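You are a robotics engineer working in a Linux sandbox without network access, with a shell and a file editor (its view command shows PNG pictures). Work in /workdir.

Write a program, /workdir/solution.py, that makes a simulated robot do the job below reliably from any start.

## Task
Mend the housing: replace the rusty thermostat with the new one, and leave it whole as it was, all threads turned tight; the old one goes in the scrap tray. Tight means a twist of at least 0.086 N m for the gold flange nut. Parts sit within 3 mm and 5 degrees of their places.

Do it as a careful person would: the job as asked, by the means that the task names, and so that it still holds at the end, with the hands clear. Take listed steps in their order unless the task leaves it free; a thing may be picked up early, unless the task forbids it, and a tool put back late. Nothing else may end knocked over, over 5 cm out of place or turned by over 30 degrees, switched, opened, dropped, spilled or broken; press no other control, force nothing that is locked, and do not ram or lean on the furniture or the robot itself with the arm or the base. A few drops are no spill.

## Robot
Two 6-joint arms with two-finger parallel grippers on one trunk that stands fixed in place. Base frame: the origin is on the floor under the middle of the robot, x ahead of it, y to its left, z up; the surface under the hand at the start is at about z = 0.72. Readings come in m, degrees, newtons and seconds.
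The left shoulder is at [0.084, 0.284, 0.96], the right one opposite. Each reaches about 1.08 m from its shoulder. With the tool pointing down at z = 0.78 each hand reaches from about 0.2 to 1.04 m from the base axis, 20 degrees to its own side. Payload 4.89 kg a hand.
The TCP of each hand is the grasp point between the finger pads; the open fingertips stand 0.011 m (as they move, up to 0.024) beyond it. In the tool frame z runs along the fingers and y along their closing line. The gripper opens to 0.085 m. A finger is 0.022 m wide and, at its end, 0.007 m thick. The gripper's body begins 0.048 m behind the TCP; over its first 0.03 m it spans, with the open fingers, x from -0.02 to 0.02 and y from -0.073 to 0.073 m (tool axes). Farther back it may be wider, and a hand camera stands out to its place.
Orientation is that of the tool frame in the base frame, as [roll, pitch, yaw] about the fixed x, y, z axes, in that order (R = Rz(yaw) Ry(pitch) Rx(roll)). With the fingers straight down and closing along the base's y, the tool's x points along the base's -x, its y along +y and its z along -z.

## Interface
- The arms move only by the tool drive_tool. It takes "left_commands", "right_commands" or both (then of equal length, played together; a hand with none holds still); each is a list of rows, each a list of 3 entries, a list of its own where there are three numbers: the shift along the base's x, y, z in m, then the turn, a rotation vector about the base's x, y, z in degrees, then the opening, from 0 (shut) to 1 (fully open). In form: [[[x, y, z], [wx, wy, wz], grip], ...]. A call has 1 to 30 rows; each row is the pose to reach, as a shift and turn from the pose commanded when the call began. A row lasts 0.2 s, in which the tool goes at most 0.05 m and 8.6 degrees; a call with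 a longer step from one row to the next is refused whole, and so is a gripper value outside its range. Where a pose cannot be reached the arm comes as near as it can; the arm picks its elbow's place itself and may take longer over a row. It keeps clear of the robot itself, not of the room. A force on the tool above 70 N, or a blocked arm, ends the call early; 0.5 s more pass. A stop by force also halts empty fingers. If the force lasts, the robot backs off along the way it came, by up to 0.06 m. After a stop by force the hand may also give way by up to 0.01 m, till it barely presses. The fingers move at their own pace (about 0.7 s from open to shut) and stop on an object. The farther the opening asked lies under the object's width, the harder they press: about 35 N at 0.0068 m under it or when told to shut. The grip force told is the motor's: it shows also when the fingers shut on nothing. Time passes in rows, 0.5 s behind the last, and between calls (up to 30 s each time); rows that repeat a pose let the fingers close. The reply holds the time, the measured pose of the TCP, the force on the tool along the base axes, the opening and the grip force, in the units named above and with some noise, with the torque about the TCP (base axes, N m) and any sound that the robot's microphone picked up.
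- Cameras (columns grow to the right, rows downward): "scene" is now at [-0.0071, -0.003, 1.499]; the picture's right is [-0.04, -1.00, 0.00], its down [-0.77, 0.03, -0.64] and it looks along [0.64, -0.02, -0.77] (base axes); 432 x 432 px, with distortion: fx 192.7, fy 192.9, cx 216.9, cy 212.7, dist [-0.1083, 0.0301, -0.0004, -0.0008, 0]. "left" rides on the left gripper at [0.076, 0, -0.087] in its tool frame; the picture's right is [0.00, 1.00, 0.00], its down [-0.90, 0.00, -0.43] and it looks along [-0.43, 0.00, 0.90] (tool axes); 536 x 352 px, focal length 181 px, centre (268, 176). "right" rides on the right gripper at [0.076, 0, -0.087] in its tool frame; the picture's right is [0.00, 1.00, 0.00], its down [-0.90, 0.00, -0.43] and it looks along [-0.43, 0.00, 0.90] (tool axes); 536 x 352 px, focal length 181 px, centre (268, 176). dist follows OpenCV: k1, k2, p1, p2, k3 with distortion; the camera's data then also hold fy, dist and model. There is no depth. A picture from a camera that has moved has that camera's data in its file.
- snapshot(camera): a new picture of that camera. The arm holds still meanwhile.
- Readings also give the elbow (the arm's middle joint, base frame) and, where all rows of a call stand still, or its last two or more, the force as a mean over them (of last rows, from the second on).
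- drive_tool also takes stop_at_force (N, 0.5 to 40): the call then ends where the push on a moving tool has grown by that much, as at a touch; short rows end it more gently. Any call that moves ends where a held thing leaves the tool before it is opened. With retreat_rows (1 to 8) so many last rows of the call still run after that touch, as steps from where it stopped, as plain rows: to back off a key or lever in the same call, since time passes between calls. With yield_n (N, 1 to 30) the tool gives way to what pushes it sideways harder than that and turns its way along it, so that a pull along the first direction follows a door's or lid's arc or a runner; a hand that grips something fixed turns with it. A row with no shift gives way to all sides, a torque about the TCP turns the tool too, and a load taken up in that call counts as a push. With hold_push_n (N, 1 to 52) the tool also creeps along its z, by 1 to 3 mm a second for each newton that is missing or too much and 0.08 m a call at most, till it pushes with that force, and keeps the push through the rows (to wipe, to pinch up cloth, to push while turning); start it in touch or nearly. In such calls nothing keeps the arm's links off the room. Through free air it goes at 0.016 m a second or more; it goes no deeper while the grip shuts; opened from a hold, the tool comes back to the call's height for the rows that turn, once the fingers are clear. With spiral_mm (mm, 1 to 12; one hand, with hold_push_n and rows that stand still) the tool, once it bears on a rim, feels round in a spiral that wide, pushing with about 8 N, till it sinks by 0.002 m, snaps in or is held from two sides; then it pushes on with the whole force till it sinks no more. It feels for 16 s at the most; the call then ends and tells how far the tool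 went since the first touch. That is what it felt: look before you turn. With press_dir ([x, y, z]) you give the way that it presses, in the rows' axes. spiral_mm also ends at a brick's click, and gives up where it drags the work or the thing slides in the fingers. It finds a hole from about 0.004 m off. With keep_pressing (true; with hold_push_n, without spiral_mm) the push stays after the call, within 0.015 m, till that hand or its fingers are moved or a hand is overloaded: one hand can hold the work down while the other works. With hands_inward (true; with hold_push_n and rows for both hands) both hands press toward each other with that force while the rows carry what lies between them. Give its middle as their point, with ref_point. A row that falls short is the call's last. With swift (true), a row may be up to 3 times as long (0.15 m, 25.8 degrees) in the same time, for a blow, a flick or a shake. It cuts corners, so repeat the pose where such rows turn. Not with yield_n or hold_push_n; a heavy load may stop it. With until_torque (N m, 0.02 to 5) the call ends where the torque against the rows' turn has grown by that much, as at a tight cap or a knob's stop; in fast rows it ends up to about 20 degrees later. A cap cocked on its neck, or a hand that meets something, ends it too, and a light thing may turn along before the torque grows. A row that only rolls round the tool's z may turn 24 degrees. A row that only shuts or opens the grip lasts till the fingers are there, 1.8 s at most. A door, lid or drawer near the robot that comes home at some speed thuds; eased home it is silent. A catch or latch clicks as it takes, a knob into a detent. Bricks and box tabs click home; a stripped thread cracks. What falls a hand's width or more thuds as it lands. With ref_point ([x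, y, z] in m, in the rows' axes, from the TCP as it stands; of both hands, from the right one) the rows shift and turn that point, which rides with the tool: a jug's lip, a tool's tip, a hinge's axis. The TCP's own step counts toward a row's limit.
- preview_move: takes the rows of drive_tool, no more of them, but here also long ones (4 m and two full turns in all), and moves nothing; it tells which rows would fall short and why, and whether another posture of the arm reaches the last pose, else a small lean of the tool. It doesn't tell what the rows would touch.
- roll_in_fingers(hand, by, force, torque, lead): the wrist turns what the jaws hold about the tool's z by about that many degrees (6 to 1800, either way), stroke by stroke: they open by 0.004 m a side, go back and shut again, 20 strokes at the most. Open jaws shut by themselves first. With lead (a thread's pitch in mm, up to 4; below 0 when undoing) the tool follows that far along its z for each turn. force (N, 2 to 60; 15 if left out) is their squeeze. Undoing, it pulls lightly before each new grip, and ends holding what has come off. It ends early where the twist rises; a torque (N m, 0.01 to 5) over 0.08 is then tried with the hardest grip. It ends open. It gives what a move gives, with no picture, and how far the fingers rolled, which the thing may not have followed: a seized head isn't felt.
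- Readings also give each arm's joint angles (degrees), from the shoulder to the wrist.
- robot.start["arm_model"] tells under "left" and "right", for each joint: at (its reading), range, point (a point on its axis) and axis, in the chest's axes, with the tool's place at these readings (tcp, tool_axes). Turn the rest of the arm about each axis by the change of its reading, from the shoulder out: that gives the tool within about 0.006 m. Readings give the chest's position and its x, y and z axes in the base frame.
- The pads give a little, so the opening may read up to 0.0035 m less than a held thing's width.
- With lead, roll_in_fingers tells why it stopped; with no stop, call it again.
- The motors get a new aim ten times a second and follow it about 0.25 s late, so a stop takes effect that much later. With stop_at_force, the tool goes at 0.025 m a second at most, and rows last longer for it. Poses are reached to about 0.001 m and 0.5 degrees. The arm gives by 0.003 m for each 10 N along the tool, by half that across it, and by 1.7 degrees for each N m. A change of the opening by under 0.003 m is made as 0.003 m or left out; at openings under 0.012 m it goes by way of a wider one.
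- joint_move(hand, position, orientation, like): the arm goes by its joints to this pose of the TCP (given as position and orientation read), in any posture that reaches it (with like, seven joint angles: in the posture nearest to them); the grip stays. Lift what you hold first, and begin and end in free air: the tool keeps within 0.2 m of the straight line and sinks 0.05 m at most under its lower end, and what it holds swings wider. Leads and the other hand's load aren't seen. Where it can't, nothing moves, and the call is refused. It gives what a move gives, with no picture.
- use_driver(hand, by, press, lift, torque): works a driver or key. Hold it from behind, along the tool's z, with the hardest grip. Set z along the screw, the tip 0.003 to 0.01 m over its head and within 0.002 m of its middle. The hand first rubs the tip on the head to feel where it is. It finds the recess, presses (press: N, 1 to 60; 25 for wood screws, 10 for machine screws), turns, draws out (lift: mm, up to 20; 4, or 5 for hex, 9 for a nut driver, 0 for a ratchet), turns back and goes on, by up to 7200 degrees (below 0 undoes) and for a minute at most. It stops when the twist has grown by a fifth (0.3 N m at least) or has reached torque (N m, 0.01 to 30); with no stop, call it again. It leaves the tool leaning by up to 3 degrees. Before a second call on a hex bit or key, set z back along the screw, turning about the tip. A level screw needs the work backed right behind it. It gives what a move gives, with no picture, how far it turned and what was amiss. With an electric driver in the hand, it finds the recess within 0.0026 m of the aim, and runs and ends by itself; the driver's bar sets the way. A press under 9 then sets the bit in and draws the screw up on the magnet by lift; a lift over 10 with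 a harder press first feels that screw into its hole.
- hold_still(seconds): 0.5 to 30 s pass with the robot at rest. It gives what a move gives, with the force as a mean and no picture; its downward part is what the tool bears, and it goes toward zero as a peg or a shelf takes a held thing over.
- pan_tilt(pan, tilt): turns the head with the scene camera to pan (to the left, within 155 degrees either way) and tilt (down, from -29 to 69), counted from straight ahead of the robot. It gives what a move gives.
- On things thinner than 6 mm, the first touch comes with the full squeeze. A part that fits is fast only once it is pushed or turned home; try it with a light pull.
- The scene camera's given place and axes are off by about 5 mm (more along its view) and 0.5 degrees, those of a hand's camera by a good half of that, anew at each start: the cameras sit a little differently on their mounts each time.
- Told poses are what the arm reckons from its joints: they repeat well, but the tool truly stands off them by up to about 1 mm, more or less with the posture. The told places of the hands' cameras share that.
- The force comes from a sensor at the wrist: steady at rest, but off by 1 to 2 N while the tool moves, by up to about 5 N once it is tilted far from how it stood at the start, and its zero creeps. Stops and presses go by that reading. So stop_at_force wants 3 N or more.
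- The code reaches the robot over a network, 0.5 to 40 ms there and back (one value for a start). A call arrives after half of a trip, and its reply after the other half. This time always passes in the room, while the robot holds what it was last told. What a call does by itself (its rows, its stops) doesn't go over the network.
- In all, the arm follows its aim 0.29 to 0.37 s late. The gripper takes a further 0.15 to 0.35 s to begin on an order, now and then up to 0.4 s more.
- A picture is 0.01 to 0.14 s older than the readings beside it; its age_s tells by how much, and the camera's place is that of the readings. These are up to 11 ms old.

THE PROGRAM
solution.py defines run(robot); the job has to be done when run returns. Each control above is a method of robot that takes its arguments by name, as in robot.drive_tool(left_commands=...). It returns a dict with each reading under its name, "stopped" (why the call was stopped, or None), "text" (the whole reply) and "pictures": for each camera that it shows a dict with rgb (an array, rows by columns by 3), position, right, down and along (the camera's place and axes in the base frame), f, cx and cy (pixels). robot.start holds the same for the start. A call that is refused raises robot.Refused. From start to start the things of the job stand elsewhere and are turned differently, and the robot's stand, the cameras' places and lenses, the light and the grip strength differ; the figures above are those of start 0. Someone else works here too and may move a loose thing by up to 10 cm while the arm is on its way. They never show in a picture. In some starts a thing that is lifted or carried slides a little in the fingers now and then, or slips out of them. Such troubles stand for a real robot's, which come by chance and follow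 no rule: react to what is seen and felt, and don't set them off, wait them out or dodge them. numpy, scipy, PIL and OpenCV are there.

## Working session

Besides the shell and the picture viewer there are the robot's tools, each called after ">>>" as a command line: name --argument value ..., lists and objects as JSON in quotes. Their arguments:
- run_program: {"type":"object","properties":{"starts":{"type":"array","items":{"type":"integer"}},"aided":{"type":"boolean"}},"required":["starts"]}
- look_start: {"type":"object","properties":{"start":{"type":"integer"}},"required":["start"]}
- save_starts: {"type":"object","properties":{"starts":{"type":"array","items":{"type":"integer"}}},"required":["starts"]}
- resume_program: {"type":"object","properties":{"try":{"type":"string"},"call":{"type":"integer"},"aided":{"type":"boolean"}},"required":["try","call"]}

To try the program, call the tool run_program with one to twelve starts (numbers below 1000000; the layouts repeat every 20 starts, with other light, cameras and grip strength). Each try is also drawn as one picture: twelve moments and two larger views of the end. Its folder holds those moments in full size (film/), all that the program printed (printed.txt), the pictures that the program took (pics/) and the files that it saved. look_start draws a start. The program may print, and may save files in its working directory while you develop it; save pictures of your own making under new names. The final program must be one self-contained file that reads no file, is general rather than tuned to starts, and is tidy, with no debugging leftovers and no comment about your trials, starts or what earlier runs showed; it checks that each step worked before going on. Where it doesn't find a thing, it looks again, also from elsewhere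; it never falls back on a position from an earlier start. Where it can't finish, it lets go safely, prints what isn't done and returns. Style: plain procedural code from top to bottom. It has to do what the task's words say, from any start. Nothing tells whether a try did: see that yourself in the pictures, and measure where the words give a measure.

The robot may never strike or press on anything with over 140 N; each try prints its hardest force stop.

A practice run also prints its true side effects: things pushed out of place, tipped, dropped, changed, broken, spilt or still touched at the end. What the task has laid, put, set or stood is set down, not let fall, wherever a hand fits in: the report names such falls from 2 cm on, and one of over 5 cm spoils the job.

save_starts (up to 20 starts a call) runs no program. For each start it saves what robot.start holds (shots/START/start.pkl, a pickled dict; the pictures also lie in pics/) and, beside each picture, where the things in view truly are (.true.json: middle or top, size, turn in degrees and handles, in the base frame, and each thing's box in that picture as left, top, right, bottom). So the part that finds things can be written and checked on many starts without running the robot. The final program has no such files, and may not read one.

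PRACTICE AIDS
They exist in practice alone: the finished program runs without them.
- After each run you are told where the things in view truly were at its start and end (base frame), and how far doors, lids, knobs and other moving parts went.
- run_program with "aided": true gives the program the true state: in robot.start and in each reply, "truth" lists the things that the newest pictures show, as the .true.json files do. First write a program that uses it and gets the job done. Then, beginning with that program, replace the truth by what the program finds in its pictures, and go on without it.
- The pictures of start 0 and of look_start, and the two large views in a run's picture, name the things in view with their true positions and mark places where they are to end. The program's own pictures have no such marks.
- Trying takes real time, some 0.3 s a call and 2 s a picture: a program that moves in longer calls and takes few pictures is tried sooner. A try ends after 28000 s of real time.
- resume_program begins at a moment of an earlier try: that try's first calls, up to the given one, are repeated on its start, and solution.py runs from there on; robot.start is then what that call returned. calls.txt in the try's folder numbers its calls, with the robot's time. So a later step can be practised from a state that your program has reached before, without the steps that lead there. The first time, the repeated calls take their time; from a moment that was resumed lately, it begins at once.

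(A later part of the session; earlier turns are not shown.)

>>> run_program --starts '[100,101,102,103,104,105,106,107,108,109,110,111]'

```text
start 100: the program ran to its end; ended at 610 s after 268 calls; force stops 0; side effects: none; picture: runs/017_start100/film.png
truly, at the start (base frame, m): new thermostat middle [0.692, 0.193, 0.745], turned 22.0 degrees; coolant outlet middle [0.739, 0.077, 0.809], turned -135.0 degrees; gold flange nut middle [0.774, 0.112, 0.799], turned -135.0 degrees; gold flange nut middle [0.704, 0.042, 0.799], turned -135.0 degrees; scrap tray top [0.52, -0.064, 0.724], turned -104.0 degrees; leaflet middle [0.775, -0.166, 0.853], turned -149.0 degrees; scrap tray middle [0.52, -0.064, 0.735], turned -104.0 degrees; inner pad middle [0.815, 0.322, 0.728], turned -45.0 degrees; piston middle [0.762, 0.27, 0.733], turned 135.0 degrees; green box left front ear middle [0.891, 0.435, 0.721], turned to -0.0 degrees (shut 90.0, open 0.0); dust boot middle [0.841, 0.186, 0.728], turned 135.0 degrees; outer pad middle [0.903, 0.234, 0.728], turned -43.0 degrees; green box inner wall middle [0.943, 0.309, 0.721], turned to -0.0 degrees (shut 90.0, open 0.0); green box wall top middle [0.962, 0.328, 0.721], turned to -0.0 degrees (shut 90.0, open 0.0); green box left side middle [0.964, 0.508, 0.721], turned to 0.0 degrees (shut 90.0, open 0.0); green box front wall middle [0.981, 0.348, 0.721], turned to -0.0 degrees (shut 90.0, open 0.0)
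truly, at the end (base frame, m): coolant outlet middle [0.739, 0.076, 0.809], turned -135.0 degrees; gold flange nut middle [0.774, 0.112, 0.799], turned -34.0 degrees; gold flange nut middle [0.704, 0.042, 0.799], turned -31.0 degrees; rusty thermostat middle [0.519, -0.064, 0.749], turned -135.0 degrees; scrap tray top [0.52, -0.064, 0.724], turned -104.0 degrees; dust boot middle [0.841, 0.186, 0.728], turned 135.0 degrees; piston middle [0.762, 0.27, 0.733], turned 135.0 degrees; outer pad middle [0.903, 0.234, 0.728], turned -43.0 degrees; grease tub middle [0.955, 0.137, 0.732], turned -135.0 degrees; leaflet middle [0.775, -0.166, 0.853], turned -149.0 degrees; inner pad middle [0.815, 0.322, 0.728], turned -45.0 degrees; green box inner wall middle [0.943, 0.309, 0.721], turned to -0.0 degrees (shut 90.0, open 0.0); green box wall top middle [0.962, 0.328, 0.721], turned to -0.0 degrees (shut 90.0, open 0.0); scrap tray middle [0.52, -0.064, 0.735], turned -104.0 degrees; green box front wall middle [0.981, 0.348, 0.721], turned to -0.0 degrees (shut 90.0, open 0.0); green box right front ear middle [1.069, 0.258, 0.721], turned to -0.0 degrees (shut 90.0, open 0.0)
truly, parts that move: green box left front ear turns from 90 (shut) to 0 (open) degrees: -0 at the start, -0 to -0 on the way, -0 at the end; green box inner wall turns from 90 (shut) to 0 (open) degrees: -0 at the start, -0 to -0 on the way, -0 at the end; green box wall top turns from 90 (shut) to 0 (open) degrees: -0 at the start, -0 to -0 on the way, -0 at the end; green box left side turns from 90 (shut) to 0 (open) degrees: 0 at the start, 0 to 0 on the way, 0 at the end; green box front wall turns from 90 (shut) to 0 (open) degrees: -0 at the start, -0 to -0 on the way, -0 at the end; green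 box right front ear turns from 90 (shut) to 0 (open) degrees: -0 at the start, -0 to -0 on the way, -0 at the end
The housing is mended.
t 610.2 calls 268 pics 23

start 101: the program ran to its end; ended at 568 s after 245 calls; force stops 0; side effects: none; picture: runs/017_start101/film.png
truly, at the start (base frame, m): new thermostat middle [0.663, -0.011, 0.745], turned 124.0 degrees; coolant outlet middle [0.774, 0.112, 0.809], turned -135.0 degrees; gold flange nut middle [0.81, 0.148, 0.799], turned -135.0 degrees; gold flange nut middle [0.739, 0.077, 0.799], turned -135.0 degrees; scrap tray top [0.544, -0.075, 0.724], turned 150.0 degrees; scrap tray middle [0.544, -0.075, 0.735], turned 150.0 degrees; piston middle [0.798, 0.305, 0.733], turned 135.0 degrees; inner pad middle [0.85, 0.358, 0.728], turned -45.0 degrees; leaflet middle [0.862, -0.156, 0.853], turned -134.0 degrees; green box left front ear middle [0.927, 0.47, 0.721], turned to -0.0 degrees (shut 90.0, open 0.0); dust boot middle [0.876, 0.221, 0.728], turned 135.0 degrees; outer pad middle [0.938, 0.269, 0.728], turned -43.0 degrees; green box inner wall middle [0.978, 0.345, 0.721], turned to -0.0 degrees (shut 90.0, open 0.0); green box wall top middle [0.997, 0.364, 0.721], turned to -0.0 degrees (shut 90.0, open 0.0)
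truly, at the end (base frame, m): coolant outlet middle [0.774, 0.112, 0.809], turned -135.0 degrees; gold flange nut middle [0.81, 0.148, 0.799], turned -32.0 degrees; gold flange nut middle [0.739, 0.077, 0.799], turned -90.0 degrees; rusty thermostat middle [0.543, -0.076, 0.749], turned -135.0 degrees; scrap tray top [0.544, -0.075, 0.724], turned 150.0 degrees; dust boot middle [0.876, 0.221, 0.728], turned 135.0 degrees; piston middle [0.798, 0.305, 0.733], turned 135.0 degrees; outer pad middle [0.938, 0.269, 0.728], turned -43.0 degrees; grease tub middle [0.99, 0.173, 0.732], turned -135.0 degrees; inner pad middle [0.85, 0.358, 0.728], turned -45.0 degrees; leaflet middle [0.862, -0.156, 0.853], turned -134.0 degrees; green box inner wall middle [0.978, 0.345, 0.721], turned to -0.0 degrees (shut 90.0, open 0.0); green box wall top middle [0.997, 0.364, 0.721], turned to -0.0 degrees (shut 90.0, open 0.0); green box front wall middle [1.016, 0.383, 0.721], turned to -0.0 degrees (shut 90.0, open 0.0); green box right front ear middle [1.104, 0.293, 0.721], turned to -0.0 degrees (shut 90.0, open 0.0); scrap tray middle [0.544, -0.075, 0.735], turned 150.0 degrees
truly, parts that move: green box left front ear turns from 90 (shut) to 0 (open) degrees: -0 at the start, -0 to -0 on the way, -0 at the end; green box inner wall turns from 90 (shut) to 0 (open) degrees: -0 at the start, -0 to -0 on the way, -0 at the end; green box wall top turns from 90 (shut) to 0 (open) degrees: -0 at the start, -0 to -0 on the way, -0 at the end; green box front wall turns from 90 (shut) to 0 (open) degrees: -0 at the start, -0 to -0 on the way, -0 at the end; green box right front ear turns from 90 (shut) to 0 (open) degrees: -0 at the start, -0 to -0 on the way, -0 at the end
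The housing is mended.
t 567.5 calls 245 pics 27

start 102: the program ran to its end; ended at 804 s after 323 calls; force stops 0; side effects: none; picture: runs/017_start102/film.png
truly, at the start (base frame, m): new thermostat middle [0.786, 0.145, 0.745], turned 85.0 degrees; coolant outlet middle [0.668, 0.148, 0.809], turned -135.0 degrees; gold flange nut middle [0.704, 0.183, 0.799], turned -135.0 degrees; gold flange nut middle [0.633, 0.112, 0.799], turned -135.0 degrees; scrap tray top [0.512, 0.044, 0.724], turned -139.0 degrees; leaflet middle [0.748, -0.113, 0.853], turned -134.0 degrees; scrap tray middle [0.512, 0.044, 0.735], turned -139.0 degrees; piston middle [0.692, 0.341, 0.733], turned 135.0 degrees; inner pad middle [0.744, 0.393, 0.728], turned -45.0 degrees; dust boot middle [0.77, 0.257, 0.728], turned 135.0 degrees; outer pad middle [0.832, 0.305, 0.728], turned -43.0 degrees
truly, at the end (base frame, m): coolant outlet middle [0.668, 0.148, 0.809], turned -135.0 degrees; gold flange nut middle [0.704, 0.183, 0.799], turned -29.0 degrees; gold flange nut middle [0.633, 0.112, 0.799], turned -33.0 degrees; rusty thermostat middle [0.512, 0.043, 0.749], turned -135.0 degrees; scrap tray top [0.512, 0.044, 0.724], turned -139.0 degrees; dust boot middle [0.77, 0.257, 0.728], turned 135.0 degrees; piston middle [0.692, 0.341, 0.733], turned 135.0 degrees; outer pad middle [0.832, 0.305, 0.728], turned -43.0 degrees; grease tub middle [0.884, 0.208, 0.732], turned -135.0 degrees; inner pad middle [0.744, 0.393, 0.728], turned -45.0 degrees; leaflet middle [0.748, -0.113, 0.853], turned -134.0 degrees; scrap tray middle [0.512, 0.044, 0.735], turned -139.0 degrees; green box inner wall middle [0.872, 0.38, 0.721], turned to -0.0 degrees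 (shut 90.0, open 0.0); green box wall top middle [0.891, 0.399, 0.721], turned to -0.0 degrees (shut 90.0, open 0.0); green box front wall middle [0.91, 0.418, 0.721], turned to -0.0 degrees (shut 90.0, open 0.0); green box right front ear middle [0.998, 0.328, 0.721], turned to -0.0 degrees (shut 90.0, open 0.0)
truly, parts that move: green box inner wall turns from 90 (shut) to 0 (open) degrees: -0 at the start, -0 to -0 on the way, -0 at the end; green box wall top turns from 90 (shut) to 0 (open) degrees: -0 at the start, -0 to -0 on the way, -0 at the end; green box left front ear turns from 90 (shut) to 0 (open) degrees: -0 at the start, -0 to -0 on the way, -0 at the end; green box front wall turns from 90 (shut) to 0 (open) degrees: -0 at the start, -0 to -0 on the way, -0 at the end; green box right front ear turns from 90 (shut) to 0 (open) degrees: -0 at the start, -0 to -0 on the way, -0 at the end
Looking for the outlet again.
Looking for the new thermostat again.
Looking for the outlet again.
The housing is mended.
t 803.8 calls 323 pics 56

start 103: the program ran to its end; ended at 568 s after 235 calls; force stops 0; side effects: none; picture: runs/017_start103/film.png
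truly, at the start (base frame, m): new thermostat middle [0.557, 0.064, 0.745], turned 32.0 degrees; coolant outlet middle [0.668, 0.006, 0.809], turned -135.0 degrees; gold flange nut middle [0.633, -0.029, 0.799], turned -135.0 degrees; scrap tray top [0.453, -0.087, 0.724], turned -136.0 degrees; piston middle [0.692, 0.199, 0.733], turned 135.0 degrees; inner pad middle [0.744, 0.252, 0.728], turned -45.0 degrees; leaflet middle [0.735, -0.246, 0.853], turned -154.0 degrees; dust boot middle [0.77, 0.115, 0.728], turned 135.0 degrees; scrap tray middle [0.453, -0.087, 0.735], turned -136.0 degrees; outer pad middle [0.832, 0.163, 0.728], turned -43.0 degrees; green box left front ear middle [0.82, 0.364, 0.721], turned to -0.0 degrees (shut 90.0, open 0.0); green box inner wall middle [0.872, 0.238, 0.721], turned to -0.0 degrees (shut 90.0, open 0.0); green box wall top middle [0.891, 0.257, 0.721], turned to -0.0 degrees (shut 90.0, open 0.0)
truly, at the end (base frame, m): coolant outlet middle [0.668, 0.006, 0.809], turned -135.0 degrees; gold flange nut middle [0.704, 0.042, 0.799], turned -30.0 degrees; gold flange nut middle [0.633, -0.029, 0.799], turned -31.0 degrees; rusty thermostat middle [0.452, -0.09, 0.749], turned -135.0 degrees; scrap tray top [0.453, -0.087, 0.724], turned -136.0 degrees; dust boot middle [0.77, 0.115, 0.728], turned 135.0 degrees; piston middle [0.692, 0.199, 0.733], turned 135.0 degrees; outer pad middle [0.832, 0.163, 0.728], turned -43.0 degrees; grease tub middle [0.884, 0.066, 0.732], turned -135.0 degrees; leaflet middle [0.735, -0.246, 0.853], turned -154.0 degrees; inner pad middle [0.744, 0.252, 0.728], turned -45.0 degrees; green box inner wall middle [0.872, 0.238, 0.721], turned to -0.0 degrees (shut 90.0, open 0.0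); scrap tray middle [0.453, -0.087, 0.735], turned -136.0 degrees; green box wall top middle [0.891, 0.257, 0.721], turned to -0.0 degrees (shut 90.0, open 0.0); green box front wall middle [0.91, 0.277, 0.721], turned to -0.0 degrees (shut 90.0, open 0.0); green box right front ear middle [0.998, 0.187, 0.721], turned to -0.0 degrees (shut 90.0, open 0.0)
truly, parts that move: green box left front ear turns from 90 (shut) to 0 (open) degrees: -0 at the start, -0 to -0 on the way, -0 at the end; green box inner wall turns from 90 (shut) to 0 (open) degrees: -0 at the start, -0 to -0 on the way, -0 at the end; green box wall top turns from 90 (shut) to 0 (open) degrees: -0 at the start, -0 to -0 on the way, -0 at the end; green box front wall turns from 90 (shut) to 0 (open) degrees: -0 at the start, -0 to -0 on the way, -0 at the end; green box right front ear turns from 90 (shut) to 0 (open) degrees: -0 at the start, -0 to -0 on the way, -0 at the end
The housing is mended.
t 568.3 calls 235 pics 23

start 104: the program ran to its end; ended at 555 s after 238 calls; force stops 0; side effects: none; picture: runs/017_start104/film.png
truly, at the start (base frame, m): new thermostat middle [0.504, 0.01, 0.745], turned 145.0 degrees; coolant outlet middle [0.739, 0.077, 0.809], turned -135.0 degrees; gold flange nut middle [0.774, 0.112, 0.799], turned -135.0 degrees; gold flange nut middle [0.704, 0.042, 0.799], turned -135.0 degrees; scrap tray top [0.576, -0.107, 0.724], turned -132.0 degrees; leaflet middle [0.907, -0.167, 0.853], turned -124.0 degrees; piston middle [0.762, 0.27, 0.733], turned 135.0 degrees; scrap tray middle [0.576, -0.107, 0.735], turned -132.0 degrees; inner pad middle [0.815, 0.322, 0.728], turned -45.0 degrees; dust boot middle [0.841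, 0.186, 0.728], turned 135.0 degrees
truly, at the end (base frame, m): coolant outlet middle [0.739, 0.077, 0.809], turned -135.0 degrees; gold flange nut middle [0.774, 0.112, 0.799], turned -28.0 degrees; gold flange nut middle [0.704, 0.042, 0.799], turned -36.0 degrees; rusty thermostat middle [0.577, -0.109, 0.749], turned -135.0 degrees; scrap tray top [0.576, -0.107, 0.724], turned -132.0 degrees; dust boot middle [0.841, 0.186, 0.728], turned 135.0 degrees; piston middle [0.762, 0.27, 0.733], turned 135.0 degrees; outer pad middle [0.903, 0.234, 0.728], turned -43.0 degrees; grease tub middle [0.955, 0.137, 0.732], turned -135.0 degrees; inner pad middle [0.815, 0.322, 0.728], turned -45.0 degrees; leaflet middle [0.907, -0.167, 0.853], turned -124.0 degrees; green box inner wall middle [0.943, 0.309, 0.721], turned to -0.0 degrees (shut 90.0, open 0.0); green box wall top middle [0.962, 0.328, 0.721], turned to -0.0 degrees (shut 90.0, open 0.0); scrap tray middle [0.576, -0.107, 0.735], turned -132.0 degrees; green box front wall middle [0.981, 0.348, 0.721], turned to -0.0 degrees (shut 90.0, open 0.0); green box right front ear middle [1.069, 0.258, 0.721], turned to -0.0 degrees (shut 90.0, open 0.0)
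truly, parts that move: green box inner wall turns from 90 (shut) to 0 (open) degrees: -0 at the start, -0 to -0 on the way, -0 at the end; green box wall top turns from 90 (shut) to 0 (open) degrees: -0 at the start, -0 to -0 on the way, -0 at the end; green box front wall turns from 90 (shut) to 0 (open) degrees: -0 at the start, -0 to -0 on the way, -0 at the end; green box right front ear turns from 90 (shut) to 0 (open) degrees: -0 at the start, -0 to -0 on the way, -0 at the end; green box left front ear turns from 90 (shut) to 0 (open) degrees: -0 at the start, -0 to -0 on the way, -0 at the end
The housing is mended.
t 555.3 calls 238 pics 23

start 105: the program ran to its end; ended at 577 s after 242 calls; force stops 0; side effects: none; picture: runs/017_start105/film.png
truly, at the start (base frame, m): new thermostat middle [0.546, 0.08, 0.745], turned 113.0 degrees; coolant outlet middle [0.739, 0.077, 0.809], turned -135.0 degrees; gold flange nut middle [0.704, 0.042, 0.799], turned -135.0 degrees; scrap tray top [0.516, -0.149, 0.724], turned -139.0 degrees; leaflet middle [0.865, -0.229, 0.853], turned -135.0 degrees; piston middle [0.762, 0.27, 0.733], turned 135.0 degrees; scrap tray middle [0.516, -0.149, 0.735], turned -139.0 degrees; inner pad middle [0.815, 0.322, 0.728], turned -45.0 degrees; dust boot middle [0.841, 0.186, 0.728], turned 135.0 degrees; outer pad middle [0.903, 0.234, 0.728], turned -43.0 degrees
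truly, at the end (base frame, m): coolant outlet middle [0.739, 0.077, 0.809], turned -135.0 degrees; gold flange nut middle [0.774, 0.112, 0.799], turned -29.0 degrees; gold flange nut middle [0.704, 0.042, 0.799], turned -31.0 degrees; rusty thermostat middle [0.517, -0.148, 0.749], turned -135.0 degrees; scrap tray top [0.516, -0.149, 0.724], turned -139.0 degrees; dust boot middle [0.841, 0.186, 0.728], turned 135.0 degrees; piston middle [0.762, 0.27, 0.733], turned 135.0 degrees; outer pad middle [0.903, 0.234, 0.728], turned -43.0 degrees; grease tub middle [0.955, 0.137, 0.732], turned -135.0 degrees; inner pad middle [0.815, 0.322, 0.728], turned -45.0 degrees; green box inner wall middle [0.943, 0.309, 0.721], turned to -0.0 degrees (shut 90.0, open 0.0); leaflet middle [0.865, -0.229, 0.853], turned -135.0 degrees; green box wall top middle [0.962, 0.328, 0.721], turned to -0.0 degrees (shut 90.0, open 0.0); green box front wall middle [0.981, 0.348, 0.721], turned to -0.0 degrees (shut 90.0, open 0.0); green box right front ear middle [1.069, 0.258, 0.721], turned to -0.0 degrees (shut 90.0, open 0.0); green box left front ear middle [0.891, 0.435, 0.721], turned to -0.0 degrees (shut 90.0, open 0.0)
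truly, parts that move: green box inner wall turns from 90 (shut) to 0 (open) degrees: -0 at the start, -0 to -0 on the way, -0 at the end; green box wall top turns from 90 (shut) to 0 (open) degrees: -0 at the start, -0 to -0 on the way, -0 at the end; green box left front ear turns from 90 (shut) to 0 (open) degrees: -0 at the start, -0 to -0 on the way, -0 at the end; green box front wall turns from 90 (shut) to 0 (open) degrees: -0 at the start, -0 to -0 on the way, -0 at the end; green box right front ear turns from 90 (shut) to 0 (open) degrees: -0 at the start, -0 to -0 on the way, -0 at the end; green box left side turns from 90 (shut) to 0 (open) degrees: 0 at the start, 0 to 0 on the way, 0 at the end
The housing is mended.
t 577.0 calls 242 pics 26

start 106: the program ran to its end; ended at 579 s after 241 calls; force stops 0; side effects: none; picture: runs/017_start106/film.png
truly, at the start (base frame, m): new thermostat middle [0.51, 0.042, 0.745], turned -105.0 degrees; coolant outlet middle [0.668, 0.077, 0.809], turned -135.0 degrees; gold flange nut middle [0.704, 0.112, 0.799], turned -135.0 degrees; gold flange nut middle [0.633, 0.042, 0.799], turned -135.0 degrees; scrap tray top [0.459, -0.18, 0.724], turned -129.0 degrees; leaflet middle [0.738, -0.238, 0.853], turned -151.0 degrees; piston middle [0.692, 0.27, 0.733], turned 135.0 degrees; inner pad middle [0.744, 0.322, 0.728], turned -45.0 degrees; dust boot middle [0.77, 0.186, 0.728], turned 135.0 degrees; outer pad middle [0.832, 0.234, 0.728], turned -43.0 degrees; scrap tray middle [0.459, -0.18, 0.735], turned -129.0 degrees; green box inner wall middle [0.872, 0.309, 0.721], turned to -0.0 degrees (shut 90.0, open 0.0); green box left front ear middle [0.82, 0.435, 0.721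], turned to -0.0 degrees (shut 90.0, open 0.0); green box wall top middle [0.891, 0.328, 0.721], turned to -0.0 degrees (shut 90.0, open 0.0); grease tub middle [0.884, 0.137, 0.732], turned -135.0 degrees; green box front wall middle [0.91, 0.348, 0.721], turned to -0.0 degrees (shut 90.0, open 0.0)
truly, at the end (base frame, m): coolant outlet middle [0.668, 0.077, 0.809], turned -135.0 degrees; gold flange nut middle [0.704, 0.112, 0.799], turned -29.0 degrees; gold flange nut middle [0.633, 0.042, 0.799], turned -31.0 degrees; rusty thermostat middle [0.458, -0.181, 0.749], turned -135.0 degrees; scrap tray top [0.459, -0.18, 0.724], turned -129.0 degrees; dust boot middle [0.77, 0.186, 0.728], turned 135.0 degrees; piston middle [0.692, 0.27, 0.733], turned 135.0 degrees; outer pad middle [0.832, 0.234, 0.728], turned -43.0 degrees; grease tub middle [0.884, 0.137, 0.732], turned -135.0 degrees; inner pad middle [0.744, 0.322, 0.728], turned -45.0 degrees; green box inner wall middle [0.872, 0.309, 0.721], turned to -0.0 degrees (shut 90.0, open 0.0); leaflet middle [0.738, -0.238, 0.853], turned -151.0 degrees; green box wall top middle [0.891, 0.328, 0.721], turned to -0.0 degrees (shut 90.0, open 0.0); green box front wall middle [0.91, 0.348, 0.721], turned to -0.0 degrees (shut 90.0, open 0.0); green box right front ear middle [0.998, 0.258, 0.721], turned to -0.0 degrees (shut 90.0, open 0.0); green box left front ear middle [0.82, 0.435, 0.721], turned to -0.0 degrees (shut 90.0, open 0.0)
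truly, parts that move: green box inner wall turns from 90 (shut) to 0 (open) degrees: -0 at the start, -0 to -0 on the way, -0 at the end; green box left front ear turns from 90 (shut) to 0 (open) degrees: -0 at the start, -0 to -0 on the way, -0 at the end; green box wall top turns from 90 (shut) to 0 (open) degrees: -0 at the start, -0 to -0 on the way, -0 at the end; green box front wall turns from 90 (shut) to 0 (open) degrees: -0 at the start, -0 to -0 on the way, -0 at the end; green box right front ear turns from 90 (shut) to 0 (open) degrees: -0 at the start, -0 to -0 on the way, -0 at the end
The housing is mended.
t 579.4 calls 241 pics 23

start 107: the program ran to its end; ended at 565 s after 237 calls; force stops 0; side effects: none; picture: runs/017_start107/film.png
truly, at the start (base frame, m): new thermostat middle [0.612, 0.231, 0.745], turned 59.0 degrees; coolant outlet middle [0.668, 0.148, 0.809], turned -135.0 degrees; gold flange nut middle [0.704, 0.183, 0.799], turned -135.0 degrees; gold flange nut middle [0.633, 0.112, 0.799], turned -135.0 degrees; scrap tray top [0.492, -0.038, 0.724], turned -177.0 degrees; leaflet middle [0.824, -0.064, 0.853], turned -134.0 degrees; scrap tray middle [0.492, -0.038, 0.735], turned -177.0 degrees; piston middle [0.692, 0.341, 0.733], turned 135.0 degrees; inner pad middle [0.744, 0.393, 0.728], turned -45.0 degrees; dust boot middle [0.77, 0.257, 0.728], turned 135.0 degrees; outer pad middle [0.832, 0.305, 0.728], turned -42.0 degrees; green box left front ear middle [0.82, 0.506, 0.721], turned to -0.0 degrees (shut 90.0, open 0.0); green box inner wall middle [0.872, 0.38, 0.721], turned to -0.0 degrees (shut 90.0, open 0.0); green box wall top middle [0.891, 0.399, 0.721], turned to -0.0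 degrees (shut 90.0, open 0.0); green box front wall middle [0.91, 0.418, 0.721], turned to -0.0 degrees (shut 90.0, open 0.0)
truly, at the end (base frame, m): coolant outlet middle [0.669, 0.148, 0.809], turned -135.0 degrees; gold flange nut middle [0.704, 0.183, 0.799], turned 31.0 degrees; gold flange nut middle [0.633, 0.112, 0.799], turned -33.0 degrees; rusty thermostat middle [0.492, -0.038, 0.749], turned -135.0 degrees; scrap tray top [0.492, -0.038, 0.724], turned -177.0 degrees; dust boot middle [0.77, 0.257, 0.728], turned 135.0 degrees; piston middle [0.692, 0.341, 0.733], turned 135.0 degrees; outer pad middle [0.832, 0.305, 0.728], turned -42.0 degrees; grease tub middle [0.884, 0.208, 0.732], turned -135.0 degrees; leaflet middle [0.824, -0.064, 0.853], turned -134.0 degrees; inner pad middle [0.744, 0.393, 0.728], turned -45.0 degrees; green box inner wall middle [0.872, 0.38, 0.721], turned to -0.0 degrees (shut 90.0, open 0.0); green box wall top middle [0.891, 0.399, 0.721], turned to -0.0 degrees (shut 90.0, open 0.0); scrap tray middle [0.492, -0.038, 0.735], turned -177.0 degrees; green box front wall middle [0.91, 0.418, 0.721], turned to -0.0 degrees (shut 90.0, open 0.0); green box right front ear middle [0.998, 0.328, 0.721], turned to -0.0 degrees (shut 90.0, open 0.0)
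truly, parts that move: green box left front ear turns from 90 (shut) to 0 (open) degrees: -0 at the start, -0 to -0 on the way, -0 at the end; green box inner wall turns from 90 (shut) to 0 (open) degrees: -0 at the start, -0 to -0 on the way, -0 at the end; green box wall top turns from 90 (shut) to 0 (open) degrees: -0 at the start, -0 to -0 on the way, -0 at the end; green box front wall turns from 90 (shut) to 0 (open) degrees: -0 at the start, -0 to -0 on the way, -0 at the end; green box right front ear turns from 90 (shut) to 0 (open) degrees: -0 at the start, -0 to -0 on the way, -0 at the end
The housing is mended.
t 565.1 calls 237 pics 23

start 108: the program ran to its end; ended at 572 s after 239 calls; force stops 0; side effects: none; picture: runs/017_start108/film.png
truly, at the start (base frame, m): new thermostat middle [0.606, -0.033, 0.745], turned -147.0 degrees; coolant outlet middle [0.668, 0.077, 0.809], turned -135.0 degrees; gold flange nut middle [0.704, 0.112, 0.799], turned -135.0 degrees; gold flange nut middle [0.633, 0.042, 0.799], turned -135.0 degrees; scrap tray top [0.429, -0.064, 0.724], turned -176.0 degrees; leaflet middle [0.829, -0.251, 0.853], turned -133.0 degrees; piston middle [0.692, 0.27, 0.733], turned 135.0 degrees; inner pad middle [0.744, 0.322, 0.728], turned -45.0 degrees; scrap tray middle [0.429, -0.064, 0.735], turned -176.0 degrees; dust boot middle [0.77, 0.186, 0.728], turned 135.0 degrees
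truly, at the end (base frame, m): coolant outlet middle [0.668, 0.077, 0.809], turned -135.0 degrees; gold flange nut middle [0.704, 0.112, 0.799], turned -30.0 degrees; gold flange nut middle [0.633, 0.042, 0.799], turned -34.0 degrees; rusty thermostat middle [0.429, -0.064, 0.749], turned -135.0 degrees; scrap tray top [0.429, -0.064, 0.724], turned -176.0 degrees; dust boot middle [0.77, 0.186, 0.728], turned 135.0 degrees; piston middle [0.692, 0.27, 0.733], turned 135.0 degrees; outer pad middle [0.832, 0.234, 0.728], turned -43.0 degrees; grease tub middle [0.884, 0.137, 0.732], turned -135.0 degrees; inner pad middle [0.744, 0.322, 0.728], turned -45.0 degrees; green box inner wall middle [0.872, 0.309, 0.721], turned to -0.0 degrees (shut 90.0, open 0.0); green box wall top middle [0.891, 0.328, 0.721], turned to -0.0 degrees (shut 90.0, open 0.0); green box front wall middle [0.91, 0.348, 0.721], turned to -0.0 degrees (shut 90.0, open 0.0); leaflet middle [0.829, -0.251, 0.853], turned -133.0 degrees; scrap tray middle [0.429, -0.064, 0.735], turned -176.0 degrees; green box right front ear middle [0.998, 0.258, 0.721], turned to -0.0 degrees (shut 90.0, open 0.0)
truly, parts that move: green box inner wall turns from 90 (shut) to 0 (open) degrees: -0 at the start, -0 to -0 on the way, -0 at the end; green box wall top turns from 90 (shut) to 0 (open) degrees: -0 at the start, -0 to -0 on the way, -0 at the end; green box front wall turns from 90 (shut) to 0 (open) degrees: -0 at the start, -0 to -0 on the way, -0 at the end; green box right front ear turns from 90 (shut) to 0 (open) degrees: -0 at the start, -0 to -0 on the way, -0 at the end; green box left front ear turns from 90 (shut) to 0 (open) degrees: -0 at the start, -0 to -0 on the way, -0 at the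 end
The housing is mended.
t 571.9 calls 239 pics 23

start 109: the program ran to its end; ended at 377 s after 131 calls; force stops 0; side effects: none; picture: runs/017_start109/film.png
truly, at the start (base frame, m): new thermostat middle [0.581, -0.012, 0.745], turned -62.0 degrees; coolant outlet middle [0.704, 0.112, 0.809], turned -135.0 degrees; gold flange nut middle [0.739, 0.148, 0.799], turned -135.0 degrees; gold flange nut middle [0.668, 0.077, 0.799], turned -135.0 degrees; scrap tray top [0.467, -0.102, 0.724], turned -145.0 degrees; piston middle [0.727, 0.305, 0.733], turned 135.0 degrees; leaflet middle [0.8, -0.076, 0.853], turned -128.0 degrees; inner pad middle [0.779, 0.358, 0.728], turned -45.0 degrees; scrap tray middle [0.467, -0.102, 0.735], turned -145.0 degrees; dust boot middle [0.805, 0.221, 0.728], turned 135.0 degrees; outer pad middle [0.868, 0.269, 0.728], turned -43.0 degrees; green box left front ear middle [0.856, 0.47, 0.721], turned to -0.0 degrees (shut 90.0, open 0.0); green box inner wall middle [0.907, 0.345, 0.721], turned to -0.0 degrees (shut 90.0, open 0.0); green box wall top middle [0.926, 0.364, 0.721], turned to -0.0 degrees (shut 90.0, open 0.0); grease tub middle [0.919, 0.173, 0.732], turned -135.0 degrees
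truly, at the end (base frame, m): new thermostat middle [0.581, -0.012, 0.745], turned -62.0 degrees; coolant outlet middle [0.704, 0.112, 0.809], turned -135.0 degrees; gold flange nut middle [0.528, 0.052, 0.725], turned -15.0 degrees; gold flange nut middle [0.564, 0.108, 0.725], turned -15.0 degrees; scrap tray top [0.467, -0.102, 0.724], turned -145.0 degrees; dust boot middle [0.805, 0.221, 0.728], turned 135.0 degrees; outer pad middle [0.868, 0.269, 0.728], turned -43.0 degrees; piston middle [0.727, 0.305, 0.733], turned 135.0 degrees; grease tub middle [0.919, 0.173, 0.732], turned -135.0 degrees; leaflet middle [0.8, -0.076, 0.853], turned -128.0 degrees; inner pad middle [0.779, 0.358, 0.728], turned -45.0 degrees; green box inner wall middle [0.907, 0.345, 0.721], turned to -0.0 degrees (shut 90.0, open 0.0); green box wall top middle [0.926, 0.364, 0.721], turned to -0.0 degrees (shut 90.0, open 0.0); green box front wall middle [0.946, 0.383, 0.721], turned to -0.0 degrees (shut 90.0, open 0.0); green box right front ear middle [1.033, 0.293, 0.721], turned to -0.0 degrees (shut 90.0, open 0.0); green box left front ear middle [0.856, 0.47, 0.721], turned to -0.0 degrees (shut 90.0, open 0.0)
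truly, parts that move: green box left front ear turns from 90 (shut) to 0 (open) degrees: -0 at the start, -0 to -0 on the way, -0 at the end; green box inner wall turns from 90 (shut) to 0 (open) degrees: -0 at the start, -0 to -0 on the way, -0 at the end; green box wall top turns from 90 (shut) to 0 (open) degrees: -0 at the start, -0 to -0 on the way, -0 at the end; green box front wall turns from 90 (shut) to 0 (open) degrees: -0 at the start, -0 to -0 on the way, -0 at the end; green box right front ear turns from 90 (shut) to 0 (open) degrees: -0 at the start, -0 to -0 on the way, -0 at the end
Looking for the outlet again.
Stopped: the outlet is lost. Not done: take the outlet off; put the old thermostat in the tray; put the new thermostat in; put the outlet on; turn the first nut tight; turn the second nut tight.
t 377.2 calls 131 pics 26

start 110: the program ran to its end; ended at 702 s after 293 calls; force stops 0; side effects: none; picture: runs/017_start110/film.png
truly, at the start (base frame, m): new thermostat middle [0.543, 0.139, 0.745], turned 21.0 degrees; coolant outlet middle [0.633, 0.042, 0.809], turned -135.0 degrees; gold flange nut middle [0.668, 0.077, 0.799], turned -135.0 degrees; gold flange nut middle [0.598, 0.006, 0.799], turned -135.0 degrees; scrap tray top [0.431, -0.133, 0.724], turned -24.0 degrees; piston middle [0.656, 0.235, 0.733], turned 135.0 degrees; leaflet middle [0.769, -0.165, 0.853], turned -135.0 degrees; inner pad middle [0.708, 0.287, 0.728], turned -45.0 degrees; dust boot middle [0.735, 0.151, 0.728], turned 135.0 degrees; scrap tray middle [0.431, -0.133, 0.735], turned -24.0 degrees; outer pad middle [0.797, 0.199, 0.728], turned -43.0 degrees; green box inner wall middle [0.837, 0.274, 0.721], turned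 to -0.0 degrees (shut 90.0, open 0.0); grease tub middle [0.849, 0.102, 0.732], turned -135.0 degrees; green box left front ear middle [0.785, 0.4, 0.721], turned to -0.0 degrees (shut 90.0, open 0.0); green box wall top middle [0.856, 0.293, 0.721], turned to -0.0 degrees (shut 90.0, open 0.0)
truly, at the end (base frame, m): coolant outlet middle [0.633, 0.041, 0.809], turned -135.0 degrees; gold flange nut middle [0.668, 0.077, 0.799], turned -29.0 degrees; gold flange nut middle [0.598, 0.006, 0.799], turned -32.0 degrees; rusty thermostat middle [0.432, -0.129, 0.749], turned -135.0 degrees; scrap tray top [0.431, -0.133, 0.724], turned -24.0 degrees; dust boot middle [0.735, 0.151, 0.728], turned 135.0 degrees; piston middle [0.656, 0.235, 0.733], turned 135.0 degrees; leaflet middle [0.769, -0.165, 0.853], turned -135.0 degrees; outer pad middle [0.797, 0.199, 0.728], turned -43.0 degrees; grease tub middle [0.849, 0.102, 0.732], turned -135.0 degrees; inner pad middle [0.708, 0.287, 0.728], turned -45.0 degrees; green box inner wall middle [0.837, 0.274, 0.721], turned to -0.0 degrees (shut 90.0, open 0.0); green box wall top middle [0.856, 0.293, 0.721], turned to -0.0 degrees (shut 90.0, open 0.0); scrap tray middle [0.431, -0.133, 0.735], turned -24.0 degrees; green box front wall middle [0.875, 0.312, 0.721], turned to -0.0 degrees (shut 90.0, open 0.0); green box right front ear middle [0.963, 0.222, 0.721], turned to -0.0 degrees (shut 90.0, open 0.0)
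truly, parts that move: green box inner wall turns from 90 (shut) to 0 (open) degrees: -0 at the start, -0 to -0 on the way, -0 at the end; green box left front ear turns from 90 (shut) to 0 (open) degrees: -0 at the start, -0 to -0 on the way, -0 at the end; green box wall top turns from 90 (shut) to 0 (open) degrees: -0 at the start, -0 to -0 on the way, -0 at the end; green box front wall turns from 90 (shut) to 0 (open) degrees: -0 at the start, -0 to -0 on the way, -0 at the end; green box right front ear turns from 90 (shut) to 0 (open) degrees: -0 at the start, -0 to -0 on the way, -0 at the end
Looking for the new thermostat again.
The housing is mended.
t 701.8 calls 293 pics 41

start 111: the program ran to its end; ended at 761 s after 306 calls; force stops 0; side effects: none; picture: runs/017_start111/film.png
truly, at the start (base frame, m): new thermostat middle [0.577, -0.127, 0.745], turned -158.0 degrees; coolant outlet middle [0.668, 0.006, 0.809], turned -135.0 degrees; gold flange nut middle [0.704, 0.042, 0.799], turned -135.0 degrees; gold flange nut middle [0.633, -0.029, 0.799], turned -135.0 degrees; scrap tray top [0.444, -0.025, 0.724], turned -132.0 degrees; leaflet middle [0.796, -0.224, 0.853], turned -120.0 degrees; piston middle [0.692, 0.199, 0.733], turned 135.0 degrees; inner pad middle [0.744, 0.252, 0.728], turned -45.0 degrees; dust boot middle [0.77, 0.115, 0.728], turned 135.0 degrees; green box left front ear middle [0.82, 0.364, 0.721], turned to -0.0 degrees (shut 90.0, open 0.0); outer pad middle [0.832, 0.163, 0.728], turned -43.0 degrees; green box inner wall middle [0.872, 0.238, 0.721], turned to -0.0 degrees (shut 90.0, open 0.0); green box wall top middle [0.891, 0.257, 0.721], turned to -0.0 degrees (shut 90.0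, open 0.0); green box front wall middle [0.91, 0.277, 0.721], turned to -0.0 degrees (shut 90.0, open 0.0); green box left side middle [0.893, 0.437, 0.721], turned to 0.0 degrees (shut 90.0, open 0.0)
truly, at the end (base frame, m): coolant outlet middle [0.668, 0.006, 0.809], turned -135.0 degrees; gold flange nut middle [0.704, 0.042, 0.799], turned 90.0 degrees; gold flange nut middle [0.633, -0.029, 0.799], turned -36.0 degrees; rusty thermostat middle [0.443, -0.027, 0.749], turned -135.0 degrees; scrap tray top [0.444, -0.025, 0.724], turned -132.0 degrees; dust boot middle [0.77, 0.115, 0.728], turned 135.0 degrees; piston middle [0.692, 0.199, 0.733], turned 135.0 degrees; outer pad middle [0.832, 0.163, 0.728], turned -43.0 degrees; grease tub middle [0.884, 0.066, 0.732], turned -135.0 degrees; leaflet middle [0.796, -0.224, 0.853], turned -120.0 degrees; inner pad middle [0.744, 0.252, 0.728], turned -45.0 degrees; green box inner wall middle [0.872, 0.238, 0.721], turned to -0.0 degrees (shut 90.0, open 0.0); scrap tray middle [0.444, -0.025, 0.735], turned -132.0 degrees; green box wall top middle [0.891, 0.257, 0.721], turned to -0.0 degrees (shut 90.0, open 0.0); green box front wall middle [0.91, 0.277, 0.721], turned to -0.0 degrees (shut 90.0, open 0.0); green box right front ear middle [0.998, 0.187, 0.721], turned to -0.0 degrees (shut 90.0, open 0.0)
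truly, parts that move: green box left front ear turns from 90 (shut) to 0 (open) degrees: -0 at the start, -0 to -0 on the way, -0 at the end; green box inner wall turns from 90 (shut) to 0 (open) degrees: -0 at the start, -0 to -0 on the way, -0 at the end; green box wall top turns from 90 (shut) to 0 (open) degrees: -0 at the start, -0 to -0 on the way, -0 at the end; green box front wall turns from 90 (shut) to 0 (open) degrees: -0 at the start, -0 to -0 on the way, -0 at the end; green box left side turns from 90 (shut) to 0 (open) degrees: 0 at the start, 0 to 0 on the way, 0 at the end; green box right front ear turns from 90 (shut) to 0 (open) degrees: -0 at the start, -0 to -0 on the way, -0 at the end
Looking for the second nut again.
Looking for the second nut again.
The housing is mended.
t 760.9 calls 306 pics 50
```

```bash
cd /workdir && tail -n 62 runs/017_start109/log.txt | cut -c1-260
```

```text
#78 t214.4 handle>lay_down>touch_down>lower [0.5282, 0.0524, 0.7468] y-45.0  F [0.4, 0.3, 1.7] Tz 0.0 w 0.013 g 25.1 STOP stopped in row 28 (left hand): force; the commanded pose now lies on the row's line, as far along as the tool got 
   = touch_down  True
#79 t215.7 handle>lay_down>release>release>let_go [0.5282, 0.0524, 0.7468] y-45.0  F [0.3, 0.5, 1.2] Tz -0.01 w 0.0292 g 0.1  
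#80 t216.8 handle>lay_down>release>release [0.528, 0.0524, 0.7866] y-45.0  F [0.2, 0.1, -0.2] Tz -0.01 w 0.0292 g 0.1  
#81 t218.8 locate_tray>overview>look_from>travel [0.6011, 0.0734, 1.0102] y-45.0  F [0.6, 0.5, 0.2] Tz -0.03 w 0.0292 g 0.1  
#82 PIC v006 locate_tray>overview>look_from>look held=None 
   = spot_tray  (0.967, [ 0.4694 -0.1038  0.72  ] y35.0 t0.0 az0)
#83 t221.7 handle>lift_out>travel [0.703, 0.1124, 0.8796] y-45.0  F [-0.2, 0.1, 0.7] Tz -0.01 w 0.0526 g 0.1  
#84 t222.7 handle>lift_out>take [0.7032, 0.1125, 0.8508] y-45.0  F [-0.2, 0.2, 0.6] Tz 0.0 w 0.0526 g 0.1  
#85 t224.2 handle>lift_out>take>lower [0.7034, 0.1123, 0.8348] y-45.0  F [0.2, -0.8, 0.0] Tz -0.01 w 0.0526 g 0.1  
#86 t226.4 handle>lift_out>take>shut_on [0.7033, 0.1123, 0.8348] y-45.0  F [-0.1, -0.4, 0.2] Tz -0.01 w 0.0328 g 24.2  
#87 t227.5 handle>lift_out>lift>lift [0.7034, 0.1123, 0.8389] y-45.0  F [0.6, 0.4, -1.2] Tz -0.01 w 0.0328 g 24.5  
#88 t229.5 handle>lift_out>lift>lift [0.7033, 0.1123, 0.875] y-45.0  F [-0.4, 0.1, -0.4] Tz 0.0 w 0.0223 g 0.0 STOP stopped in row 4 (left hand): the held thing left the tool; the commanded pose is now the measured one 
#89 t232.4 handle>recover>find_astray>look_round>travel [0.7033, 0.1121, 0.8802] y-160.1  F [0.2, 0.2, -0.5] Tz -0.03 w 0.04 g 0.0  
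#90 PIC v007 handle>recover>find_astray>look_round>look held=None 
#91 t235.3 handle>recover>find_astray>look_round>travel [0.7032, 0.1122, 0.8802] y-70.0  F [0.1, -0.3, -0.4] Tz -0.03 w 0.04 g 0.1  
#92 PIC v008 handle>recover>find_astray>look_round>look held=None 
#93 t238.3 handle>recover>find_astray>look_round>travel [0.7032, 0.112, 0.8802] y20.1  F [0.5, 0.0, -0.1] Tz -0.02 w 0.04 g 0.0  
#94 PIC v009 handle>recover>find_astray>look_round>look held=None 
#95 t241.2 handle>recover>find_astray>look_round>travel [0.7031, 0.1121, 0.8801] y110.2  F [0.1, 0.0, -0.1] Tz -0.03 w 0.04 g 0.1  
#96 PIC v010 handle>recover>find_astray>look_round>look held=None 
   = sightings outlet ((0.694, [0.6961 0.1169 0.8145] y1.6 t115.5 az-64), (0.637, [0.6917 0.1148 0.8203] y76.2 t128.1 az-29), (0.614, [0.6744 0.0987 0.7973] y105.2 t106.6 az-17))
#97 t261.9 handle>recover>find_astray>look_round>travel [0.7046, 0.099, 0.8895] y-160.0  F [0.4, 0.5, 0.6] Tz 0.01 w 0.04 g 0.0  
#98 PIC v011 handle>recover>find_astray>look_round>look held=None 
#99 t264.7 handle>recover>find_astray>look_round>travel [0.7047, 0.099, 0.8895] y-69.9  F [0.8, 0.3, 0.2] Tz -0.01 w 0.04 g 0.2  
#100 PIC v012 handle>recover>find_astray>look_round>look held=None 
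#101 t267.8 handle>recover>find_astray>look_round>travel [0.7047, 0.0989, 0.8895] y19.9  F [0.3, 0.2, -0.3] Tz -0.02 w 0.04 g 0.0  
#102 PIC v013 handle>recover>find_astray>look_round>look held=None 
#103 t270.5 handle>recover>find_astray>look_round>travel [0.7046, 0.099, 0.8895] y110.1  F [0.6, 0.2, -0.6] Tz -0.02 w 0.04 g 0.0  
#104 PIC v014 handle>recover>find_astray>look_round>look held=None 
   = sightings outlet ((0.614, [0.6907 0.1155 0.8215] y15.6 t120.6 az-51), (0.596, [0.694  0.1128 0.8183] y6.4 t111.9 az-58), (0.549, [0.7013 0.1153 0.8079] y-97.9 t107.3 az-122))
#105 t291.3 handle>recover>find_astray>look_round>travel [0.5832, 0.1619, 0.8802] y-160.0  F [0.0, 0.4, 0.3] Tz -0.01 w 0.04 g 0.1  
#106 PIC v015 handle>recover>find_astray>look_round>look held=None 
#107 t294.1 handle>recover>find_astray>look_round>travel [0.5834, 0.1619, 0.8801] y-69.8  F [0.4, -0.4, 0.0] Tz -0.02 w 0.04 g 0.1  
#108 PIC v016 handle>recover>find_astray>look_round>look held=None 
#109 t296.8 handle>recover>find_astray>look_round>travel [0.5832, 0.1617, 0.8801] y20.0  F [0.6, 0.7, -0.4] Tz 0.0 w 0.04 g 0.2  
#110 PIC v017 handle>recover>find_astray>look_round>look held=None 
#111 t299.7 handle>recover>find_astray>look_round>travel [0.5833, 0.1617, 0.8801] y110.1  F [0.7, 0.0, 0.1] Tz -0.01 w 0.04 g 0.0  
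#112 PIC v018 handle>recover>find_astray>look_round>look held=None 
   = sightings outlet ((0.881, [0.7058 0.1122 0.7777] y-136.4 t0.0 az-176), (0.881, [0.7045 0.1122 0.7777] y43.6 t0.0 az0), (0.854, [0.7032 0.1124 0.7799] y-137.2 t0.0 az0))
#113 t318.9 handle>recover>find_astray>look_round>travel [0.5124, -0.0083, 0.8803] y-159.9  F [0.0, 0.9, 0.5] Tz -0.03 w 0.04 g 0.0  
#114 PIC v019 handle>recover>find_astray>look_round>look held=None 
#115 t321.9 handle>recover>find_astray>look_round>travel [0.5125, -0.0077, 0.88] y-69.9  F [-0.2, 0.6, -0.2] Tz -0.02 w 0.04 g 0.0  
#116 PIC v020 handle>recover>find_astray>look_round>look held=None 
#117 t324.9 handle>recover>find_astray>look_round>travel [0.5123, -0.0078, 0.8799] y20.2  F [0.2, 0.1, -0.5] Tz -0.02 w 0.04 g 0.1  
#118 PIC v021 handle>recover>find_astray>look_round>look held=None 
#119 t328.1 handle>recover>find_astray>look_round>travel [0.5123, -0.0077, 0.8798] y110.1  F [1.0, 0.4, 0.0] Tz -0.03 w 0.04 g 0.1  
#120 PIC v022 handle>recover>find_astray>look_round>look held=None 
   = sightings outlet ((0.522, [0.6835 0.0812 0.7652] y-159.8 t109.0 az82), (0.515, [0.713  0.1025 0.722 ] y140.0 t0.0 az0), (0.495, [0.6957 0.0883 0.7541] y-176.7 t107.7 az69))
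#121 t347.8 handle>recover>find_astray>look_round>travel [0.7739, 0.1829, 0.8798] y-159.9  F [-0.5, 0.4, -0.4] Tz 0.0 w 0.04 g 0.0  
#122 PIC v023 handle>recover>find_astray>look_round>look held=None 
#123 t350.7 handle>recover>find_astray>look_round>travel [0.7738, 0.1829, 0.8802] y-70.0  F [-0.3, 0.4, -0.2] Tz -0.02 w 0.04 g 0.0  
#124 PIC v024 handle>recover>find_astray>look_round>look held=None 
#125 t353.5 handle>recover>find_astray>look_round>travel [0.7742, 0.1828, 0.8799] y20.0  F [-0.1, -0.1, -0.5] Tz -0.02 w 0.04 g 0.1  
#126 PIC v025 handle>recover>find_astray>look_round>look held=None 
#127 t356.1 handle>recover>find_astray>look_round>travel [0.7743, 0.183, 0.8798] y110.0  F [-0.3, -0.1, 0.4] Tz -0.03 w 0.04 g 0.1  
#128 PIC v026 handle>recover>find_astray>look_round>look held=None 
   = sightings outlet ((1.120, [0.7041 0.1107 0.7777] y45.9 t1.2 az87), (1.108, [0.7046 0.1113 0.778 ] y44.6 t1.4 az-112), (0.639, [0.7148 0.1347 0.8109] y-54.9 t110.2 az-85))
#129 t374.6 stand_clear [0.7742, 0.1829, 0.8799] y109.9  F [-0.2, -0.2, 0.7] Tz -0.03 w 0.05 g 0.1  
#130 t375.9 stand_clear [0.7742, 0.1831, 0.9297] y109.9  F [0.2, 0.4, -0.5] Tz -0.01 w 0.05 g 0.1  
#131 t377.2 stand_clear [0.7742, 0.1831, 1.0098] y109.9  F [0.0, 1.0, -0.5] Tz -0.01 w 0.05 g 0.0  
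END {'mount': array([ 0.1029,  1.1636,  2.5449, -0.2019, -0.0894, -0.0289]), 'bench': np.float64(0.72), 'studs': {'first nut': array([0.6679, 0.0768, 0.72  ]), 'second nut': array([0.7388, 0.1475, 0.72  ])}}
```

```bash
cd /workdir && for s in 102 110 111; do echo == $s; grep -n -B4 -A0 -m30 "find_astray>look_round>travel" runs/017_start$s/log.txt | grep -v "find_astray\|^--\|= sightings" | cut -c1-230; done
```

```text
== 102
100-#87 t223.0 handle>lift_out>lift>lift [0.6688, 0.1479, 0.8386] y-45.2  F [0.7, -0.4, -1.1] Tz -0.03 w 0.0329 g 32.4  
101-#88 t225.1 handle>lift_out>lift>lift [0.6687, 0.148, 0.8751] y-45.2  F [0.5, -0.3, -1.7] Tz -0.02 w 0.0329 g 32.9  
102-   = free_spot outlet [0.5728 0.2441 0.72  ]
103-#89 t227.6 handle>lay_down>carry>travel [0.5726, 0.2437, 0.8751] y-45.2  F [0.9, -0.1, -0.6] Tz -0.02 w 0.0 g 23.7 STOP stopped in row 8 (left hand): the held thing left the tool; the commanded pose is now the measured one 
139-   = touch_down  True
140-#121 t306.9 handle>scrap>release>release>let_go [0.5132, 0.0428, 0.791] y-45.0  F [0.3, 0.0, 0.1] Tz -0.01 w 0.0297 g 0.1  
141-#122 t308.0 handle>scrap>release>release [0.513, 0.043, 0.8257] y-45.0  F [0.5, -0.2, -0.5] Tz -0.03 w 0.0301 g 0.2  
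142-   = stands_free new thermostat False
172-#146 t388.7 handle>recover>lay_down>touch_down>lower [0.4253, 0.0994, 0.7865] y-45.2  F [0.3, -0.1, 0.3] Tz 0.0 w 0.014 g 32.9 STOP stopped in row 28 (left hand): force; the commanded pose now lies on the row's line, as far al
173-   = touch_down  True
174-#147 t389.9 handle>recover>lay_down>release>release>let_go [0.4253, 0.0994, 0.7865] y-45.2  F [0.0, 0.1, 0.2] Tz -0.01 w 0.0297 g 0.2  
175-#148 t390.9 handle>recover>lay_down>release>release [0.4244, 0.1, 0.8212] y-45.2  F [0.7, 0.1, -0.7] Tz -0.04 w 0.0297 g 0.0  
234-#192 t489.2 handle>fetch>take>shut_on [0.5663, 0.247, 0.776] y47.4  F [0.3, -0.7, 0.1] Tz -0.02 w 0.0329 g 32.1  
235-#193 t491.3 handle>fetch [0.5663, 0.2469, 0.7758] y-42.7  F [0.4, -0.4, 0.1] Tz 0.01 w 0.042 g 0.1  
236-#194 t493.5 handle>fetch>shut_on [0.5663, 0.2469, 0.7758] y-42.6  F [0.4, -0.2, 0.9] Tz 0.01 w 0.0329 g 32.7  
237-#195 t494.9 handle>fit>seat>carry>travel [0.5659, 0.2467, 0.8523] y-42.6  F [0.4, -0.6, -0.6] Tz -0.02 w 0.0 g 25.6 STOP stopped in row 5 (left hand): the held thing left the tool; the commanded pose is now the measured one 
== 110
142-#117 t273.3 handle>fetch>take>shut_on [0.5435, 0.1405, 0.7868] y20.1  F [0.3, 0.4, 0.7] Tz 0.01 w 0.014 g 20.3  
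143-#118 t275.3 handle>fetch [0.5434, 0.1405, 0.787] y-70.0  F [0.8, 0.5, 0.1] Tz 0.0 w 0.0232 g 0.0  
144-#119 t276.8 handle>fetch>shut_on [0.5434, 0.1405, 0.787] y-70.0  F [0.9, 0.6, 0.3] Tz 0.01 w 0.014 g 20.9  
145-#120 t278.7 handle>fit>seat>carry>travel [0.5427, 0.1405, 0.8865] y-79.5  F [0.2, 0.9, 0.3] Tz -0.01 w 0.0 g 16.6 STOP stopped in row 7 (left hand): the held thing left the tool; the commanded pose is now the measured one 
177-#146 t362.1 handle>recover>lay_down>touch_down>lower [0.3713, -0.0114, 0.7607] y-45.0 lean40 F [1.1, 3.3, 0.3] Tz 0.27 w 0.0517 g 20.0 STOP stopped in row 5 (left hand): force; the commanded pose now lies on the row's line, as
178-   = touch_down  True
179-#147 t363.3 handle>recover>lay_down>release>release>let_go [0.3713, -0.0114, 0.7607] y-45.0 lean40 F [0.8, 3.2, 0.1] Tz 0.27 w 0.0677 g 0.0  
180-#148 t364.3 handle>recover>lay_down>release>release [0.3715, -0.0113, 0.7961] y-45.0 lean40 F [0.9, 3.3, 0.0] Tz 0.29 w 0.0677 g 0.0  
== 111
239-#196 t447.6 handle>screw_on>tighten [0.6329, -0.0291, 0.8218] y52.6  F [0.3, 0.4, -0.4] Tz 0.15 w 0.0132 g 31.6  
240-#197 t448.6 handle>screw_on>tighten [0.6329, -0.0291, 0.8218] y51.4  F [-0.5, 0.2, -0.1] Tz 0.21 w 0.0132 g 31.6  
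241-#198 t450.0 handle>screw_on [0.6328, -0.0289, 0.8563] y51.4  F [0.5, 0.7, -1.6] Tz -0.01 w 0.0224 g 0.1  
242-   = stands_free second nut False
262-   = stands_free second nut True
263-   = stands_free second nut False
296-#241 t585.9 handle>recover>lay_down>touch_down>lower [0.5608, -0.1053, 0.7472] y-44.9  F [-0.9, 0.9, 0.1] Tz 0.01 w 0.0132 g 31.6 STOP stopped in row 27 (left hand): force; the commanded pose now lies on the row's line, as far
297-   = touch_down  True
298-#242 t587.3 handle>recover>lay_down>release>release>let_go [0.5608, -0.1053, 0.7472] y-44.9  F [-0.7, 1.1, 0.1] Tz 0.01 w 0.0291 g 0.1  
299-#243 t588.4 handle>recover>lay_down>release>release [0.56, -0.1053, 0.7875] y-44.9  F [-0.6, 0.9, -0.7] Tz 0.0 w 0.0291 g 0.1  
```

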